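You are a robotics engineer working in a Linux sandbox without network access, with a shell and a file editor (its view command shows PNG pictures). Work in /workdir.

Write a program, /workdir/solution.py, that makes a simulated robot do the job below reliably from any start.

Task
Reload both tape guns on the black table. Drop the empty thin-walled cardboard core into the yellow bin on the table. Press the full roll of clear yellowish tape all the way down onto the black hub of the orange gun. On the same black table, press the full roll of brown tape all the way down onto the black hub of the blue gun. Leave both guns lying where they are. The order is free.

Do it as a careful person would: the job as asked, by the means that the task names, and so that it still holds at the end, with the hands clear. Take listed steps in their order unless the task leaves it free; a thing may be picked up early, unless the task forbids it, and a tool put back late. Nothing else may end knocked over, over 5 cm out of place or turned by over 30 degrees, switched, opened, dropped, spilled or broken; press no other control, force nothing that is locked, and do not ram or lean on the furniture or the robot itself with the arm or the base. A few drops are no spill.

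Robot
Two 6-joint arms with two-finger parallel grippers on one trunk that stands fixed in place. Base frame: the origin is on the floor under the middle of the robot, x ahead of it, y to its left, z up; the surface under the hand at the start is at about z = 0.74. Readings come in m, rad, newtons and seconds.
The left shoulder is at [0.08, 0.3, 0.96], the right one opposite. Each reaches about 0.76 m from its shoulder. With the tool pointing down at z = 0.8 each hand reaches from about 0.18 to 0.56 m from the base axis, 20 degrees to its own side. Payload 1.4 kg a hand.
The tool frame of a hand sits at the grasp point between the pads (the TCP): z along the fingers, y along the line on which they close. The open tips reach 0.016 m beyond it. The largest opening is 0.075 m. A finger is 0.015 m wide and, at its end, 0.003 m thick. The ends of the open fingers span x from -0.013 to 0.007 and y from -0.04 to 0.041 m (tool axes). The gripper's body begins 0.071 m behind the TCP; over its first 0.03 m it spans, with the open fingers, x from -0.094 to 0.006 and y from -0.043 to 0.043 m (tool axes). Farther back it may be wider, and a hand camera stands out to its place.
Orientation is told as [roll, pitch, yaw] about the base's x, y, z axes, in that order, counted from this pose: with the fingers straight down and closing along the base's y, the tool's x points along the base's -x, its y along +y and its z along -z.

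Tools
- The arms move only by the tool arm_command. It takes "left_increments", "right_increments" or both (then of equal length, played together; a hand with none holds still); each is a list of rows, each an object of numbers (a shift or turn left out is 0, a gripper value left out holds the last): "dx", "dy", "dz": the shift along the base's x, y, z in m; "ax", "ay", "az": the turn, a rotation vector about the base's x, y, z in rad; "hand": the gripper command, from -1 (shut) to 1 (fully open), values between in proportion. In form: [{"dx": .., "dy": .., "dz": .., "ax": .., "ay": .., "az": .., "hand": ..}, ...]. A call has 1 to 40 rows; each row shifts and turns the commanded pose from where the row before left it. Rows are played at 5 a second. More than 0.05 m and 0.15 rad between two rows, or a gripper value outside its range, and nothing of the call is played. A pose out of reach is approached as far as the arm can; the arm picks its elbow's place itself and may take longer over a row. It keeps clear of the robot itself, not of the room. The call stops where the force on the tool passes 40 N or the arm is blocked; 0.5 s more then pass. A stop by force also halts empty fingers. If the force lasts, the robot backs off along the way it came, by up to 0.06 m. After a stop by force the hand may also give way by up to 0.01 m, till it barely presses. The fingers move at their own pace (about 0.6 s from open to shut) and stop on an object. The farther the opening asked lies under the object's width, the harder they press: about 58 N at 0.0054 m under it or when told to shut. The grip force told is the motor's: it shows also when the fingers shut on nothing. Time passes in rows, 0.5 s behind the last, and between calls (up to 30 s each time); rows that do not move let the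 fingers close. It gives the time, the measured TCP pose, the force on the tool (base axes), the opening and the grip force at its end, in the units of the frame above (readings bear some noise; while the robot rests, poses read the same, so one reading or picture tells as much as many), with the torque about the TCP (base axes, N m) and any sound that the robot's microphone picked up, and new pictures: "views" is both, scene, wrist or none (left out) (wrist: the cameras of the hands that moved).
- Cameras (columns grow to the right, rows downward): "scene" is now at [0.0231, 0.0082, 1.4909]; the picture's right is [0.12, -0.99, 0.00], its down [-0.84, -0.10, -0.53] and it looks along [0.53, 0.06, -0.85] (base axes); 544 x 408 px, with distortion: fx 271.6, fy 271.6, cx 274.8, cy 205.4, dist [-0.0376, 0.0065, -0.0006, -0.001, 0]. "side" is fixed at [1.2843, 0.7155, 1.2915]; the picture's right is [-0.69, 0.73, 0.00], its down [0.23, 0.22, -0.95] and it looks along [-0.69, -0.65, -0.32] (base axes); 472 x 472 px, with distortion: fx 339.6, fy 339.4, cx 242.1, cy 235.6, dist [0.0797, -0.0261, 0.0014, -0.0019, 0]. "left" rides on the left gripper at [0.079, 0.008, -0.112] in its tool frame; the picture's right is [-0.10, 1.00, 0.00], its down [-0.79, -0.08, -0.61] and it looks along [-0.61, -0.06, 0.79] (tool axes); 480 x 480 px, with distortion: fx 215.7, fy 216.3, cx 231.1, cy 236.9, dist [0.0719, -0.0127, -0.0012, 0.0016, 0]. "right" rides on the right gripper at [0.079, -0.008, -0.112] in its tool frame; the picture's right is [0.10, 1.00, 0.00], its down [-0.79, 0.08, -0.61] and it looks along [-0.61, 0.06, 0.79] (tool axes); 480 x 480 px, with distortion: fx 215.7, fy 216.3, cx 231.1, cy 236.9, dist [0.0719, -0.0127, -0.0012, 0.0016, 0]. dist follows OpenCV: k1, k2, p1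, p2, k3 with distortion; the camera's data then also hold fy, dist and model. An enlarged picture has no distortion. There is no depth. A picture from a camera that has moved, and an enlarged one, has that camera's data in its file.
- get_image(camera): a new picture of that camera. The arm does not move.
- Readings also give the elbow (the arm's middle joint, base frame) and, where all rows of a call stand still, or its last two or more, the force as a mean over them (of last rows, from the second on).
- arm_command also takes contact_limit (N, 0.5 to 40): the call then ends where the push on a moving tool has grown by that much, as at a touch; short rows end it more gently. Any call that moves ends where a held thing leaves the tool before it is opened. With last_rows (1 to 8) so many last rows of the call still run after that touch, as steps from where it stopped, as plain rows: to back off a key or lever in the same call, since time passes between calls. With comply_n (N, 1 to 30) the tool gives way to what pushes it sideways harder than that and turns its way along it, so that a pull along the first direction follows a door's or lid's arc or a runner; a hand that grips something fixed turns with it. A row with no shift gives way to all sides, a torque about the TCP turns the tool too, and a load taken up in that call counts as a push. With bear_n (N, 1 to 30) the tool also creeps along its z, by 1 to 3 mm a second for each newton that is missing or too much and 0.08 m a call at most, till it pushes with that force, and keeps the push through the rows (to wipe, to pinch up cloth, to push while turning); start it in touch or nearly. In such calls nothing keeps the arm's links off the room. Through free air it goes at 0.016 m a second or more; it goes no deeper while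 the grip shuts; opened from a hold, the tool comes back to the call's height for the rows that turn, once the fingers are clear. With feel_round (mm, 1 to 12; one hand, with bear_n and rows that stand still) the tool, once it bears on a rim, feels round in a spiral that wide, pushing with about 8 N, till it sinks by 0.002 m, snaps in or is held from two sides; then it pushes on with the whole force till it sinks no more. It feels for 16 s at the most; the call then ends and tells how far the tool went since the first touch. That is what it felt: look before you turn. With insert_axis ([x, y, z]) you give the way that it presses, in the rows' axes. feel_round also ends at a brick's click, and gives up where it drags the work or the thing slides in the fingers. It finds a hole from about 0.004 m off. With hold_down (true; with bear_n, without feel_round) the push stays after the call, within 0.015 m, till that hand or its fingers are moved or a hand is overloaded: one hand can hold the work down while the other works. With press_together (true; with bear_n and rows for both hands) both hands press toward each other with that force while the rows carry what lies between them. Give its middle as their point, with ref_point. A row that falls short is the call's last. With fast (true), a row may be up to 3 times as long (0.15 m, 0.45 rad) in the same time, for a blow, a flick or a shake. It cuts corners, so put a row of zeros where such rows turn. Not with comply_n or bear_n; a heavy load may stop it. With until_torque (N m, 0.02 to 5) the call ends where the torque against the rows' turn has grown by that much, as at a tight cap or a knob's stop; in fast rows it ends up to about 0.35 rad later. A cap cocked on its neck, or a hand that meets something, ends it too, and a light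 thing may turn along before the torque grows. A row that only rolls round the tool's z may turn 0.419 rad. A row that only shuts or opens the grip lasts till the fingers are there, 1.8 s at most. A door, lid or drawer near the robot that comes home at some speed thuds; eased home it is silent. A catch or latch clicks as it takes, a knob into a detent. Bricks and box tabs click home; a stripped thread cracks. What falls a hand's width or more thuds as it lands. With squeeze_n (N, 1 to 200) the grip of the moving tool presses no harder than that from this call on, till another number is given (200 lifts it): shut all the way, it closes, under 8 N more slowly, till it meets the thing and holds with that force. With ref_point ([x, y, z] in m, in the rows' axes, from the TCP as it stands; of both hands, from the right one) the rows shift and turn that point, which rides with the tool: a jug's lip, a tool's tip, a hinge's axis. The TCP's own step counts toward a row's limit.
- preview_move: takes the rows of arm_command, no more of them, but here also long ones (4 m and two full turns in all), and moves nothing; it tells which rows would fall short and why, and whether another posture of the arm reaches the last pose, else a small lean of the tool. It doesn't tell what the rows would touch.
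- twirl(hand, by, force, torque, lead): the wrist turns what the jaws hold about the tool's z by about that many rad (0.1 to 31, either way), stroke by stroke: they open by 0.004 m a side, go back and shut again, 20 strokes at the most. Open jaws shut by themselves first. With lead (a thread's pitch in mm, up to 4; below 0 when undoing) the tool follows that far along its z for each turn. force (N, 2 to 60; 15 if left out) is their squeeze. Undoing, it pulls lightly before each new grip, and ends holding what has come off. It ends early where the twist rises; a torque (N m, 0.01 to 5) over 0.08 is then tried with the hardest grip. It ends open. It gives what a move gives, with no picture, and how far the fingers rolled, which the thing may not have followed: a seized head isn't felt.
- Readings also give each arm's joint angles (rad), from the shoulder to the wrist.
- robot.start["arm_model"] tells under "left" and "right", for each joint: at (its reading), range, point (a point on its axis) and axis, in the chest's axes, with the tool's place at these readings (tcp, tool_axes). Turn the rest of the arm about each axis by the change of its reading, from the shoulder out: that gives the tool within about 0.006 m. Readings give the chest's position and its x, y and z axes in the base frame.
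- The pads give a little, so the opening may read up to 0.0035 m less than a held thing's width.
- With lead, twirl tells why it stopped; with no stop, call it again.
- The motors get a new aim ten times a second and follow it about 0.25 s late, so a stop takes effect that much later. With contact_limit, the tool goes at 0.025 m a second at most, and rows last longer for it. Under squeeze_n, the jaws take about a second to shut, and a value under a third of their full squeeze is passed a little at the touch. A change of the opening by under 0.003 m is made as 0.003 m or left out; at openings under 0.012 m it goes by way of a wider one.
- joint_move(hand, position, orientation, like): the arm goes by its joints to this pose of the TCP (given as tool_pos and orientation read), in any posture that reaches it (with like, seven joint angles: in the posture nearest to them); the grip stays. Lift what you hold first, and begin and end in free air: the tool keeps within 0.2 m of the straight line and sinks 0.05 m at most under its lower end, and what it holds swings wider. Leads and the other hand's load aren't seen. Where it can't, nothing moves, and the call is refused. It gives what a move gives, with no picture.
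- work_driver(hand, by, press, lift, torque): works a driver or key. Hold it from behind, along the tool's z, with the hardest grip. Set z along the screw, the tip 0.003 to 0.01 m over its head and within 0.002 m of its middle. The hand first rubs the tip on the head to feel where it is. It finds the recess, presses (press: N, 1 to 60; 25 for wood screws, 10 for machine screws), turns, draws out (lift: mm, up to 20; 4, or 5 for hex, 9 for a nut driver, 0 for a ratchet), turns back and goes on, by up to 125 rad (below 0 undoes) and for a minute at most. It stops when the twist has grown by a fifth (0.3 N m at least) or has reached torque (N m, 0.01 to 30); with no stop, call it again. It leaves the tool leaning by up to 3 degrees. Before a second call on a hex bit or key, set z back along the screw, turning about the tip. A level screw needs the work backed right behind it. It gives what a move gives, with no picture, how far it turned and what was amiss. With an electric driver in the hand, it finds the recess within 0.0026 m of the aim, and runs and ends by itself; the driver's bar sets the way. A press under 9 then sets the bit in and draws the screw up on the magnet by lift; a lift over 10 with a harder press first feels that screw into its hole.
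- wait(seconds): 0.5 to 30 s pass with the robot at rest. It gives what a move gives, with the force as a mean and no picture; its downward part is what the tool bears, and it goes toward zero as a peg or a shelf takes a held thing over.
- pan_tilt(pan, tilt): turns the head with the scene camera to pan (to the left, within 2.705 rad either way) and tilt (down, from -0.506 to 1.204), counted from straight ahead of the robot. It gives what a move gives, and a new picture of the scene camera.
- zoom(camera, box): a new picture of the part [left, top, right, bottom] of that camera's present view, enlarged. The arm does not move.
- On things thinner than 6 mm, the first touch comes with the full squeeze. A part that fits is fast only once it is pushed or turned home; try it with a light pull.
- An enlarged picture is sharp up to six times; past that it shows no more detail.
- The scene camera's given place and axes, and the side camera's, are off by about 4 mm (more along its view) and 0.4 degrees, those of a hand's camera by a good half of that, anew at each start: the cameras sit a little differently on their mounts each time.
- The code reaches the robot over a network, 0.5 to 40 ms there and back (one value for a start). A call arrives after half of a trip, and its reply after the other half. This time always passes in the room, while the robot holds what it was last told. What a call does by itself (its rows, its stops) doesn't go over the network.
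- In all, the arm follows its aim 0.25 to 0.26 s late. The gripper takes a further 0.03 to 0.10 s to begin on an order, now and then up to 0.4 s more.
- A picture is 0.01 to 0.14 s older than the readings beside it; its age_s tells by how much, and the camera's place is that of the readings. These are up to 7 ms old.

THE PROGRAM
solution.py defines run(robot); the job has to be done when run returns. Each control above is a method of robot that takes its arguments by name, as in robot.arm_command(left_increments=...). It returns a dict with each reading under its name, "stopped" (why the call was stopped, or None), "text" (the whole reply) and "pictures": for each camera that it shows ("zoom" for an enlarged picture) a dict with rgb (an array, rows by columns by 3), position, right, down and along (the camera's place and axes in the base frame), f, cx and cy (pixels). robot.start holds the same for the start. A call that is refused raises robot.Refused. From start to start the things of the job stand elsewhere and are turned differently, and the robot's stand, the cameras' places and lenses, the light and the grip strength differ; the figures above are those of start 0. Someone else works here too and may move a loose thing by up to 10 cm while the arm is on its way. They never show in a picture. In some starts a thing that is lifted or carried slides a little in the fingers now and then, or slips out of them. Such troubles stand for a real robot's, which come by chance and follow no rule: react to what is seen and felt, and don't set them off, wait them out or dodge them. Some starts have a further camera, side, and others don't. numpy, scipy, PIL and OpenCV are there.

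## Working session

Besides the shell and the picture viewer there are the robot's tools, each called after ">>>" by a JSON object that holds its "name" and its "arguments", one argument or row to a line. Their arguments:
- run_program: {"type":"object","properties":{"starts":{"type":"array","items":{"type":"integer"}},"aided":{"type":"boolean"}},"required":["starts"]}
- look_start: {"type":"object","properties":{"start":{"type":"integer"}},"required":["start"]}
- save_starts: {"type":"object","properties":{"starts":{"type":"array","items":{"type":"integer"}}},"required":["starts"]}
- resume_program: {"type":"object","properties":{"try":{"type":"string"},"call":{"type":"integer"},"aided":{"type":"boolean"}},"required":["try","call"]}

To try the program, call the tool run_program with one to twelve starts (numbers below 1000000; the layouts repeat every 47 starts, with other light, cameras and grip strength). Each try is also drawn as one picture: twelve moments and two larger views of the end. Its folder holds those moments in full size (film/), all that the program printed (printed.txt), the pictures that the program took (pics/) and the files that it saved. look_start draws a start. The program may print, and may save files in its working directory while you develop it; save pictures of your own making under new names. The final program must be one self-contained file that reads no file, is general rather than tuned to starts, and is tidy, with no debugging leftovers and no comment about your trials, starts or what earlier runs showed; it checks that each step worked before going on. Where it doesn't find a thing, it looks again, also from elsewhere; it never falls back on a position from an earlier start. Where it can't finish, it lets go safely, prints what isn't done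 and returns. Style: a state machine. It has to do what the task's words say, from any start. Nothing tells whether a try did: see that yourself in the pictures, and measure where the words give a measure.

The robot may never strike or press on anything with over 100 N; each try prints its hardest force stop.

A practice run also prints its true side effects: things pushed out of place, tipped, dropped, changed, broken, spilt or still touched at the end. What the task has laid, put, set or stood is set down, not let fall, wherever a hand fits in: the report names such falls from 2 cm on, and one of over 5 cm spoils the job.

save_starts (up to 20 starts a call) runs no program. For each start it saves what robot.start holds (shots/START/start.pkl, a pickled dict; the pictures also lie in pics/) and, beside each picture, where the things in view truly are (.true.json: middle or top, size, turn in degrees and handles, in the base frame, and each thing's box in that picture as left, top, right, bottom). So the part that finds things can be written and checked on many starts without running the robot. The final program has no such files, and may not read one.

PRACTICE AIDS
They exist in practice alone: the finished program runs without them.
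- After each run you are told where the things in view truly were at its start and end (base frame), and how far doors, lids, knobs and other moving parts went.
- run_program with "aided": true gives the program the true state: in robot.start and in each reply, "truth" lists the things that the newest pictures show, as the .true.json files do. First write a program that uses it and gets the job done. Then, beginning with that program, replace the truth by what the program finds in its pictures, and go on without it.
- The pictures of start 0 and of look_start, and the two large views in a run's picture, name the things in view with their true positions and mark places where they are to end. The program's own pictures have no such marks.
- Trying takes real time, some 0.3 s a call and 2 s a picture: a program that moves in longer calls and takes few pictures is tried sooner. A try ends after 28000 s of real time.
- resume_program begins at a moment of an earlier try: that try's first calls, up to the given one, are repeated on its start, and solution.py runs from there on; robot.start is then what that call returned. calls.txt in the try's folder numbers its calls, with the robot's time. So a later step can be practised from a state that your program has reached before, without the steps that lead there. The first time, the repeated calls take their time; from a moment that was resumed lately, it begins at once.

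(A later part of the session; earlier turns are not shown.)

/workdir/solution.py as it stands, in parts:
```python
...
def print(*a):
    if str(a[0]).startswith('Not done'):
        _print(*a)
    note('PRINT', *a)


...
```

```bash
cd /workdir; python3 build.py; rm -rf src_v11; cp -r src src_v11; cp solution.py solution_v11.py.bak; wc -l solution.py; grep -n "note(\|truth\|open(" solution.py; awk 'length>120{print FILENAME": "FNR}' solution.py; python3 -m pyflakes solution.py 2>&1 | head; python3 - <<'E'
import ast,re,collections
s=open('/workdir/solution.py').read()
t=ast.parse(s)
names=set()
for n in ast.walk(t):
    if isinstance(n,(ast.FunctionDef,ast.ClassDef)): names.add(n.name)
    if isinstance(n,ast.Name) and isinstance(n.ctx,ast.Store): names.add(n.id)
    if isinstance(n,ast.Attribute) and isinstance(n.ctx,ast.Store): names.add(n.attr)
c=collections.Counter(re.findall(r'\w+',s))
print([n for n in names if c[n]<2])
E
cat src/b_vision.py src/c_things.py
```

```text
1655 solution.py
python3.13: No module named pyflakes
[]

# ---------------------------------------------------------------- seeing

class View:
    """A picture together with its camera."""

    def __init__(self, picture):
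        self.rgb = np.asarray(picture["rgb"], np.float32)
        self.white = self.rgb.min(axis=2)
        self.size = np.array(self.white.shape[::-1])
        self.position = np.array(picture["position"], float)
        axes = np.array([picture["right"], picture["down"], picture["along"]], float).T
        self.axes = Rotation.from_matrix(axes).as_matrix()
        self.focal = np.array([picture["f"], picture.get("fy", picture["f"])], float)
        self.middle = np.array([picture["cx"], picture["cy"]], float)
        self.dist = np.array(picture.get("dist", np.zeros(5)), float)

    def project(self, points):
        """The pixels at which points of the base frame show."""
        local = (np.asarray(points, float) - self.position) @ self.axes
        depth = np.maximum(local[..., 2], 1e-3)
        x, y = (np.clip(local[..., i] / depth, -1.8, 1.8) for i in (0, 1))
        k1, k2, p1, p2, k3 = self.dist
        r = x * x + y * y
        gain = 1 + r * (k1 + r * (k2 + r * k3))
        bent = np.stack([x * gain + 2 * p1 * x * y + p2 * (r + 2 * x * x),
                         y * gain + p1 * (r + 2 * y * y) + 2 * p2 * x * y], -1)
        return bent * self.focal + self.middle

    def shows(self, points, margin=0):
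        pixels = self.project(points)
        return ((pixels >= margin) & (pixels <= self.size - 1 - margin)).all(-1)

    def pixel_size(self, point):
        """How many metres a pixel spans at a point."""
        return float((point - self.position) @ self.axes[:, 2] / self.focal[0])

    def at_pixels(self, image, pixels, mode="nearest"):
        return map_coordinates(image, [pixels[..., 1], pixels[..., 0]], order=1, mode=mode)

    def sample(self, image, points):
        return self.at_pixels(image, self.project(points), "constant")

    def colours_at(self, pixels):
        return np.stack([self.at_pixels(self.rgb[..., i], pixels, "constant") for i in range(3)], -1)

    def colours(self, points):
        return self.colours_at(self.project(points))


def blur(image, sigma):
    return cv2.GaussianBlur(image, (0, 0), sigma)


@dataclass
class Rim:
    """The bright cardboard circle at a tube's end; support is the share of it that was seen."""
    centre: np.ndarray
    normal: np.ndarray
    support: float = 1.0

    @property
    def tilt(self):
        return angle_between(self.normal, UP)

    @property
    def foot(self):
        return self.centre - TUBE_HEIGHT * self.normal

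    @property
    def low(self):
        """Whether the tube stands upright on the table, or hardly above it."""
        return self.tilt < 0.04 and abs(self.foot[2] - TABLE) < 0.02

    def faces(self, view):
        """Whether a camera looks into the tube; seen edge-on, any bright line would pass for a rim."""
        return self.normal @ unit(view.position - self.centre) > 0.2

    def crowds(self, gun):
        """Whether the tube is perched or has fallen so near to a gun's hub that it may hide or shift it."""
        return not self.low and gap_xy(self.foot, gun.foot) < 0.15


def ridge_image(view, sigma):
    """Thin bright lines, relative to their surroundings."""
    wide = blur(view.white, 3 * sigma)
    return np.clip((blur(view.white, sigma) - wide) / (wide + 20), -0.3, 0.3)


def rim_guesses(view, places, normal, sigma, apart, count):
    """Those of a grid of places round which a rim-sized bright circle shows best."""
    ridge = ridge_image(view, sigma)
    circle = (BORE + CARD) / 2 * spokes(normal, 32)
    score = sum(view.sample(ridge, places + offset) for offset in circle) / len(circle)
    return [places[i] for i in peaks(score, apart, count)]


def crossings(pixels, reach, strength):
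    """Where a strength peaks along the normals of a closed curve: whether it does, the pixels, the normals."""
    across = unit((np.roll(pixels, -1, 0) - np.roll(pixels, 1, 0))[:, ::-1] * [1, -1])
    shifts = span(reach, 0.25)
    values, least = strength(pixels[:, None] + across[:, None] * shifts[:, None], across[:, None])
    rows, best = np.arange(len(values)), values.argmax(1)
    seen = (best > 0) & (best < len(shifts) - 1)
    best = np.clip(best, 1, len(shifts) - 2)
    before, top, after = (values[rows, best + i] for i in (-1, 0, 1))
    shift = shifts[best] + 0.125 * (before - after) / np.minimum(before - 2 * top + after, -1e-6)
    return seen & (top > least[rows, best]), pixels + across * shift[:, None], across


def card_band(view, centre, out, reach):
    """Where the cardboard band lies round a supposed rim: brighter than the bore, and unlike what is outside."""
    inner, outer = view.project(centre + BORE * out), view.project(centre + CARD * out)

    def strength(pixels, across):
        width = ((outer - inner)[:, None] * across).sum(-1, keepdims=True)
        half, outward = np.maximum(abs(width) / 2, 1.0), np.sign(width) * across
        bore, first, last, beyond = (view.colours_at(pixels + offset * outward)
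                                     for offset in (-half - 0.9, 0.9 - half, half - 0.9, half + 0.9))
        rise, fall = first.min(-1) - bore.min(-1), last.min(-1) - beyond.min(-1)
        fall = np.maximum(fall, 0.25 * np.linalg.norm(last - beyond, axis=-1) * (half[..., 0] > 1.7))
        return np.sqrt(np.maximum(rise, 0) * fall), 5 + 0.07 * first.min(-1)

    return crossings((inner + outer) / 2, reach, strength)


def colour_edge(view, circle, reach):
    """Where the colour changes most round a supposed circle."""
    def strength(pixels, across):
        a, b = (view.colours_at(pixels + side * across) for side in (-1.2, 1.2))
        return np.linalg.norm(a - b, axis=-1), 8 + 0.04 * np.linalg.norm(a + b, axis=-1)

    return crossings(view.project(circle), reach, strength)


def refine_rim(view, centre, normal, full):
    """Fit a rim's place and tilt; of a full roll, the outer edges of the tape are fitted as well."""
    frame = turn_onto(UP, normal)
    out = spokes(normal, 90)
    near = out @ unit(view.position - centre) > 0.05
    band = (CARD - BORE) / view.pixel_size(centre)
    circles = [((BORE + CARD) / 2 * out, True)]
    if full:
        circles.append((TAPE_EDGE * out - TAPE_INSET * normal, True))
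        circles.append((TAPE_EDGE * out - (TUBE_HEIGHT - TAPE_INSET) * normal, near))
    points = np.concatenate([circle for circle, _ in circles])
    visible = np.concatenate([np.broadcast_to(shown, len(out)) for _, shown in circles])
    state = np.zeros(5)

    def pose(x):
        return centre + x[:3] * 0.01, turn(frame[:, :2] @ x[3:] * 0.12)

    for reach in (max(1.3 * band, 5), max(0.8 * band, 3.5), 3, 2):
        place, tilt = pose(state)
        found = [card_band(view, place, out @ tilt.T, reach)]
        found += [colour_edge(view, place + circle @ tilt.T, reach) for circle, _ in circles[1:]]
        seen, pixels, across = map(np.concatenate, zip(*found))
        seen &= visible
        if seen[:len(out)].sum() < 20:
            return None

        def misses(x):
            place, tilt = pose(x)
            off = (view.project(place + points[seen] @ tilt.T) - pixels[seen]) * across[seen]
            return np.r_[off.sum(1), 0.1 * x[:3], 0.3 * x[3:]]

        fit = least_squares(misses, state, loss="cauchy", f_scale=reach / 6, max_nfev=20)
        state = fit.x
    place, tilt = pose(state)
    return Rim(place, tilt @ normal, float((abs(fit.fun[:-5]) < 0.6).sum() / visible.sum()))


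def find_rim(view, centre, normal=UP, within=0.02, least=0.4, full=False, lean=0.0):
    """The best rim near a supposed one, or None; with lean, tilts that far from the supposed one are tried too."""
    frame = turn_onto(UP, unit(centre - view.position))
    layers = span(within, 0.04 * np.linalg.norm(centre - view.position))
    places = centre + grid(span(within, 0.0015), span(within, 0.0015), layers) @ frame.T
    sigma = max(0.0013 / view.pixel_size(centre), 1.0)
    tilts = [normal]
    if lean:
        tilts += [*unit(normal + 0.5 * lean * spokes(normal, 6)), *unit(normal + lean * spokes(normal, 10))]
    best = None
    for tilt in tilts:
        guesses = rim_guesses(view, places, tilt, sigma, 3, 3)
        guesses += rim_guesses(view, places[:, :, len(layers) // 2], tilt, sigma, 3, 1)
        for guess in guesses:
            rim = refine_rim(view, guess, tilt, full)
            if rim is None or np.linalg.norm(rim.centre - centre) >= 2 * within:
                continue
            if rim.support > 0.7:
                return rim
            if rim.support >= (best.support if best else least):
                best = rim
        if best and best.support > 0.55:
            break
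    return best

def tube_kind(view, rim):
    """Tell the tubes apart by what lies just outside the cardboard."""
    out = spokes(rim.normal, 48)
    card = np.median(view.colours(rim.centre + (BORE + CARD) / 2 * out), axis=0)
    wound = view.colours(rim.centre + 0.049 * out) / np.maximum(card, 1)
    red, green, _ = np.median(wound, axis=0)
    if np.quantile(wound[:, 0], 0.35) < 0.36:
        return "core"
    return "brown" if red > 1.08 * green else "clear"


def paint(rgb, colour):
    """How much each pixel is of a gun's or the bin's colour, from 0 to 1."""
    red, green, blue = np.moveaxis(rgb, -1, 0)
    if colour == "orange":
        share = (red - 1.2 * green) / (red + 25) / 0.3
    elif colour == "blue":
        share = ((blue - red) / (blue + 40) - 0.25) / 0.25 * (green > 0.3 * blue)
    else:
        share = ((np.minimum(red, green) - blue) / (np.maximum(red, green) + 25) - 0.3) / 0.3
    return np.clip(share, 0, 1).astype(np.float32)


def gun_guesses(view, places, colour):
    """Those of a grid of places round which most of a gun's colour shows."""
    step = abs(places[1, 0, 0] - places[0, 0, 0])
    colours = view.colours(places)
    bright = np.clip(colours.max(-1) / 150, 0, 1)
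    score = blur(paint(colours, colour) * bright, 0.04 / step)
    return [places[i] for i in peaks(score - 0.01, int(0.12 / step), 3)]


def knob_pattern(lean, step):
    """A hub's top as seen on the plane of its knob; lean is the shift per unit of depth."""
    xy = grid(span(0.045, step), span(0.045, step))

    def disc(radius, depth):
        return np.linalg.norm(xy - lean * depth, axis=-1) < radius

    nut, washer = disc(0.0055, -0.002), disc(0.0078, 0.0)
    knob = np.any([disc(0.0113, depth) for depth in np.linspace(0, 0.011, 6)], axis=0)
    mask = (disc(0.026, 0.017) | disc(0.0135, 0.0)).astype(np.float32)
    colour = (knob & ~washer & ~nut).astype(np.float32)
    white = np.maximum(nut, 0.4 * washer).astype(np.float32)
    return blur(colour, 0.0007 / step), blur(white, 0.0007 / step), mask


def find_knob(view, around, within, colour):
    """The middle of a hub's knob on the level of `around`, and how well it matches."""
    step = 0.0005 if within < 0.05 else 0.001
    sight = view.position - around
    pattern, white, mask = knob_pattern(sight[:2] / sight[2], step)
    offsets = span(within + 0.045, step)
    places = around + grid(offsets, offsets, [0.0])[:, :, 0]
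    colours = view.colours(places)

    def match(image, template):
        image = image + 0.02 * (np.indices(image.shape).sum(0) % 2).astype(np.float32)
        return np.nan_to_num(cv2.matchTemplate(image, template, cv2.TM_CCOEFF_NORMED, mask=mask))

    score = (match(paint(colours, colour), pattern) + match(colours.min(-1) / 255, white)) / 2
    row, column = np.unravel_index(score.argmax(), score.shape)
    return places[row + len(mask) // 2, column + len(mask) // 2], float(score.max())


def gun_heading(view, hub, colour):
    """Which way a gun lies: the turn that best lays its painted parts on its colour."""
    handle = [(x, 0.27 * x - 0.027 + side, 0.055) for x in np.linspace(0.11, 0.2, 7) for side in (-0.013, 0.013)]
    head = [(x, y, 0.082) for x in (0.025, 0.035, 0.06, 0.07) for y in (-0.092, -0.108)]
    plate = [(x, y, 0.003) for x in (0.03, 0.05) for y in (-0.05, -0.07)]
    parts = np.array(handle + head + plate)
    painted = blur(paint(view.rgb, colour), 0.004 / view.pixel_size(hub))
    angles = np.radians(np.arange(0.0, 360.0, 2.0))
    return max(angles, key=lambda a: view.sample(painted, hub + parts @ turn(a * UP).T).mean())


class BinFinder:
    """Scores poses (x, y, turn) of the bin against a picture. Its x runs from its low end to its high end."""

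    # Corners: the four at the top, the four at the bottom, the two of the low end's edge.
    CORNERS = np.array([(x * (BIN_SIZE[0] / 2 - inset), y * (BIN_SIZE[1] / 2 - inset), z)
                        for z, inset, count in ((BIN_SIZE[2], 0.001, 4), (0.0, 0.006, 4), (0.068, 0.003, 2))
                        for x, y in [(-1, -1), (-1, 1), (1, 1), (1, -1)][:count]])
    WALLS = np.array([(8, 9, 5, 4), (1, 2, 6, 5), (2, 3, 7, 6), (3, 0, 4, 7)])
    OUTWARD = np.array([(-1, 0, 0), (0, 1, 0), (1, 0, 0), (0, -1, 0)])

    def __init__(self, view):
        self.view = view
        red, green, blue = np.moveaxis(view.rgb, -1, 0)
        self.yellow = np.clip((np.log((np.minimum(red, green) + 6) / (blue + 6)) - 0.25) / 0.4, 0, 1)
        self.vivid = np.clip((np.minimum(red, green) - blue) / 100, 0, 1)

    def corners(self, pose):
        """The pixels of the bin's corners."""
        return self.view.project(Placed(np.r_[pose[:2], TABLE], pose[2]).to_base(self.CORNERS))

    def patch_score(self, pose, yellow):
        """Yellow within the silhouette, less what yellow lies just outside it."""
        pixels = self.corners(pose)
        margin = max(int(0.12 * np.ptp(pixels, axis=0).min()), 1)
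        low = np.clip(pixels.min(0).astype(int) - margin - 1, 0, self.view.size - 2)
        high = np.clip(pixels.max(0).astype(int) + margin + 2, low + 2, self.view.size)
        yellow = yellow[low[1]:high[1], low[0]:high[0]]
        inside = np.zeros(yellow.shape, np.uint8)
        for face in [*self.WALLS, (4, 5, 6, 7)]:
            cv2.fillConvexPoly(inside, np.round((pixels[list(face)] - low) * 16).astype(np.int32), 1, shift=4)
        around = cv2.dilate(inside, np.ones((2 * margin + 1,) * 2, np.uint8)) - inside
        return cv2.mean(yellow, inside)[0] - cv2.mean(yellow, around)[0]

    def edge_score(self, pose, image, reach):
        """The share of the bin's visible edges that the picture shows."""
        sight = Placed(np.r_[pose[:2], TABLE], pose[2]).to_own(self.view.position)
        facing = self.OUTWARD @ sight > abs(self.OUTWARD) @ BIN_SIZE / 2
        edges = [*self.WALLS[:, :2], (0, 8), (1, 9), *self.WALLS[facing, 2:]]
        edges += [self.WALLS[i, [0, 3]] for i in range(4) if facing[i] or facing[i - 1]]
        ends = self.corners(pose)[np.array(edges)]
        along = ends[:, 1] - ends[:, 0]
        across = unit(along[:, ::-1] * [1, -1]) * reach
        points = ends[:, None, 0] + along[:, None] * np.linspace(0.06, 0.94, 14)[:, None]
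        left, right = points + across[:, None], points - across[:, None]
        step = sum(abs(self.view.at_pixels(channel, left) - self.view.at_pixels(channel, right)) for channel in image)
        return float(np.average(np.tanh(step / 0.25).mean(1), weights=np.linalg.norm(along, axis=1) + 1e-6))

    def guesses(self, places):
        """Those of a grid of places at which a bin-sized patch of vivid yellow shows."""
        step = abs(places[1, 0, 0] - places[0, 0, 0])
        yellow = self.view.sample(self.vivid, places)
        score = blur(yellow, 0.05 / step) - 0.8 * blur(yellow, 0.13 / step)
        return [places[i] for i in peaks(score, int(0.12 / step), 4)]

    def fit(self, around):
        """The best pose near a place, and its score."""
        def patch(pose):
            return self.patch_score(pose, self.yellow)

        def patch_and_edges(width):
            sigma = max(width / self.view.pixel_size(around), 0.7)
            image = [blur(np.log(self.view.rgb[..., i] + 25), sigma) for i in (0, 2)]
            return lambda pose: patch(pose) + self.edge_score(pose, image, 1.5 * sigma)

        coarse, fine = patch_and_edges(0.005), patch_and_edges(0.001)
        step = np.array([0.001, 0.001, 0.008])
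        rough = [polish(patch, np.r_[around[:2], angle], 30 * step) for angle in np.arange(8) * np.pi / 4]
        rough.sort(key=lambda fit: -fit[1])
        poses = [pose + [0, 0, flip] for pose, _ in rough[:3] for flip in (0, np.pi)]
        fits = [polish(fine, polish(coarse, pose, 10 * step)[0], 3 * step) for pose in poses]
        pose, score = max(fits, key=lambda fit: fit[1])
        return pose, score + self.patch_score(pose, self.vivid)


class RollFinder:
    """Scores poses of a full roll, however it has fallen, against a picture."""

    def __init__(self, view, kind):
        self.view = view
        red, green, blue = np.log(np.moveaxis(view.rgb, -1, 0) + 6)
        brown = np.clip((red - green - 0.03) / 0.1, 0, 1)
        self.tape = np.clip((red - blue) / 0.3, 0, 1) * (brown if kind == "brown" else 1 - brown)

    def edges(self, middle, normal, grow):
        """Points round the silhouette and round the bore's near end, of a roll grown by some metres."""
        sight = unit(self.view.position - middle)
        normal = normal * np.sign(normal @ sight)
        ring, side = spokes(normal, 36), unit(np.cross(normal, sight))
        out = np.vstack([ring, np.repeat([side, -side], 7, 0)])
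        along = np.multiply.outer(np.r_[-np.sign(ring @ sight), np.tile(span(0.9, 0.3), 2)], normal)
        return (middle + (TAPE_EDGE + grow) * out + (TUBE_HEIGHT / 2 + grow) * along,
                middle + (BORE + grow) * ring + TUBE_HEIGHT / 2 * normal)

    def guesses(self, places):
        """Those of a grid of places at which a roll-sized patch of the tape's colour shows."""
        step = abs(places[1, 0, 0] - places[0, 0, 0])
        tape = self.view.sample(self.tape, places)
        return [places[i] for i in peaks(blur(tape, 0.03 / step) - blur(tape, 0.08 / step) - 0.1, int(0.1 / step), 5)]

    def fit(self, around):
        """The upper rim of the best pose near a place, and its score."""
        frame = turn_onto(UP, unit(self.view.position - around))

        def pose(x):
            return around + frame @ (x[:3] * [1, 1, 2]), frame @ turn(np.r_[20 * x[3:], 0]) @ UP

        def scorer(width):
            sigma = max(width / self.view.pixel_size(around), 0.7)
            tape, grey = blur(self.tape, sigma), blur(np.log(self.view.rgb[..., 1] + 15), sigma)

            def score(x):
                inner, outer = (self.edges(*pose(x), grow * width) for grow in (-1.5, 1.5))
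                step = self.view.sample(grey, np.vstack(inner)) - self.view.sample(grey, np.vstack(outer))
                contrast = self.view.sample(tape, inner[0]) - self.view.sample(tape, outer[0])
                return contrast.mean() + np.tanh(abs(step) / 0.3).mean()
            return score

        starts = [np.r_[0, 0, 0, 0.05 * way[:2]] for way in spokes(UP, 8)]
        for width in (0.005, 0.0025, 0.001):
            rating = scorer(width)
            fits = sorted((polish(rating, x, np.full(5, 2.4 * width)) for x in starts), key=lambda fit: -fit[1])
            starts = [x * [1, 1, 1, mirror, mirror] for x, _ in fits[:3] for mirror in (1, -1)]
        x, score = fits[0]
        middle, normal = pose(x)
        normal = normal * np.sign(normal[2])
        return Rim(middle + TUBE_HEIGHT / 2 * normal, normal), score
```

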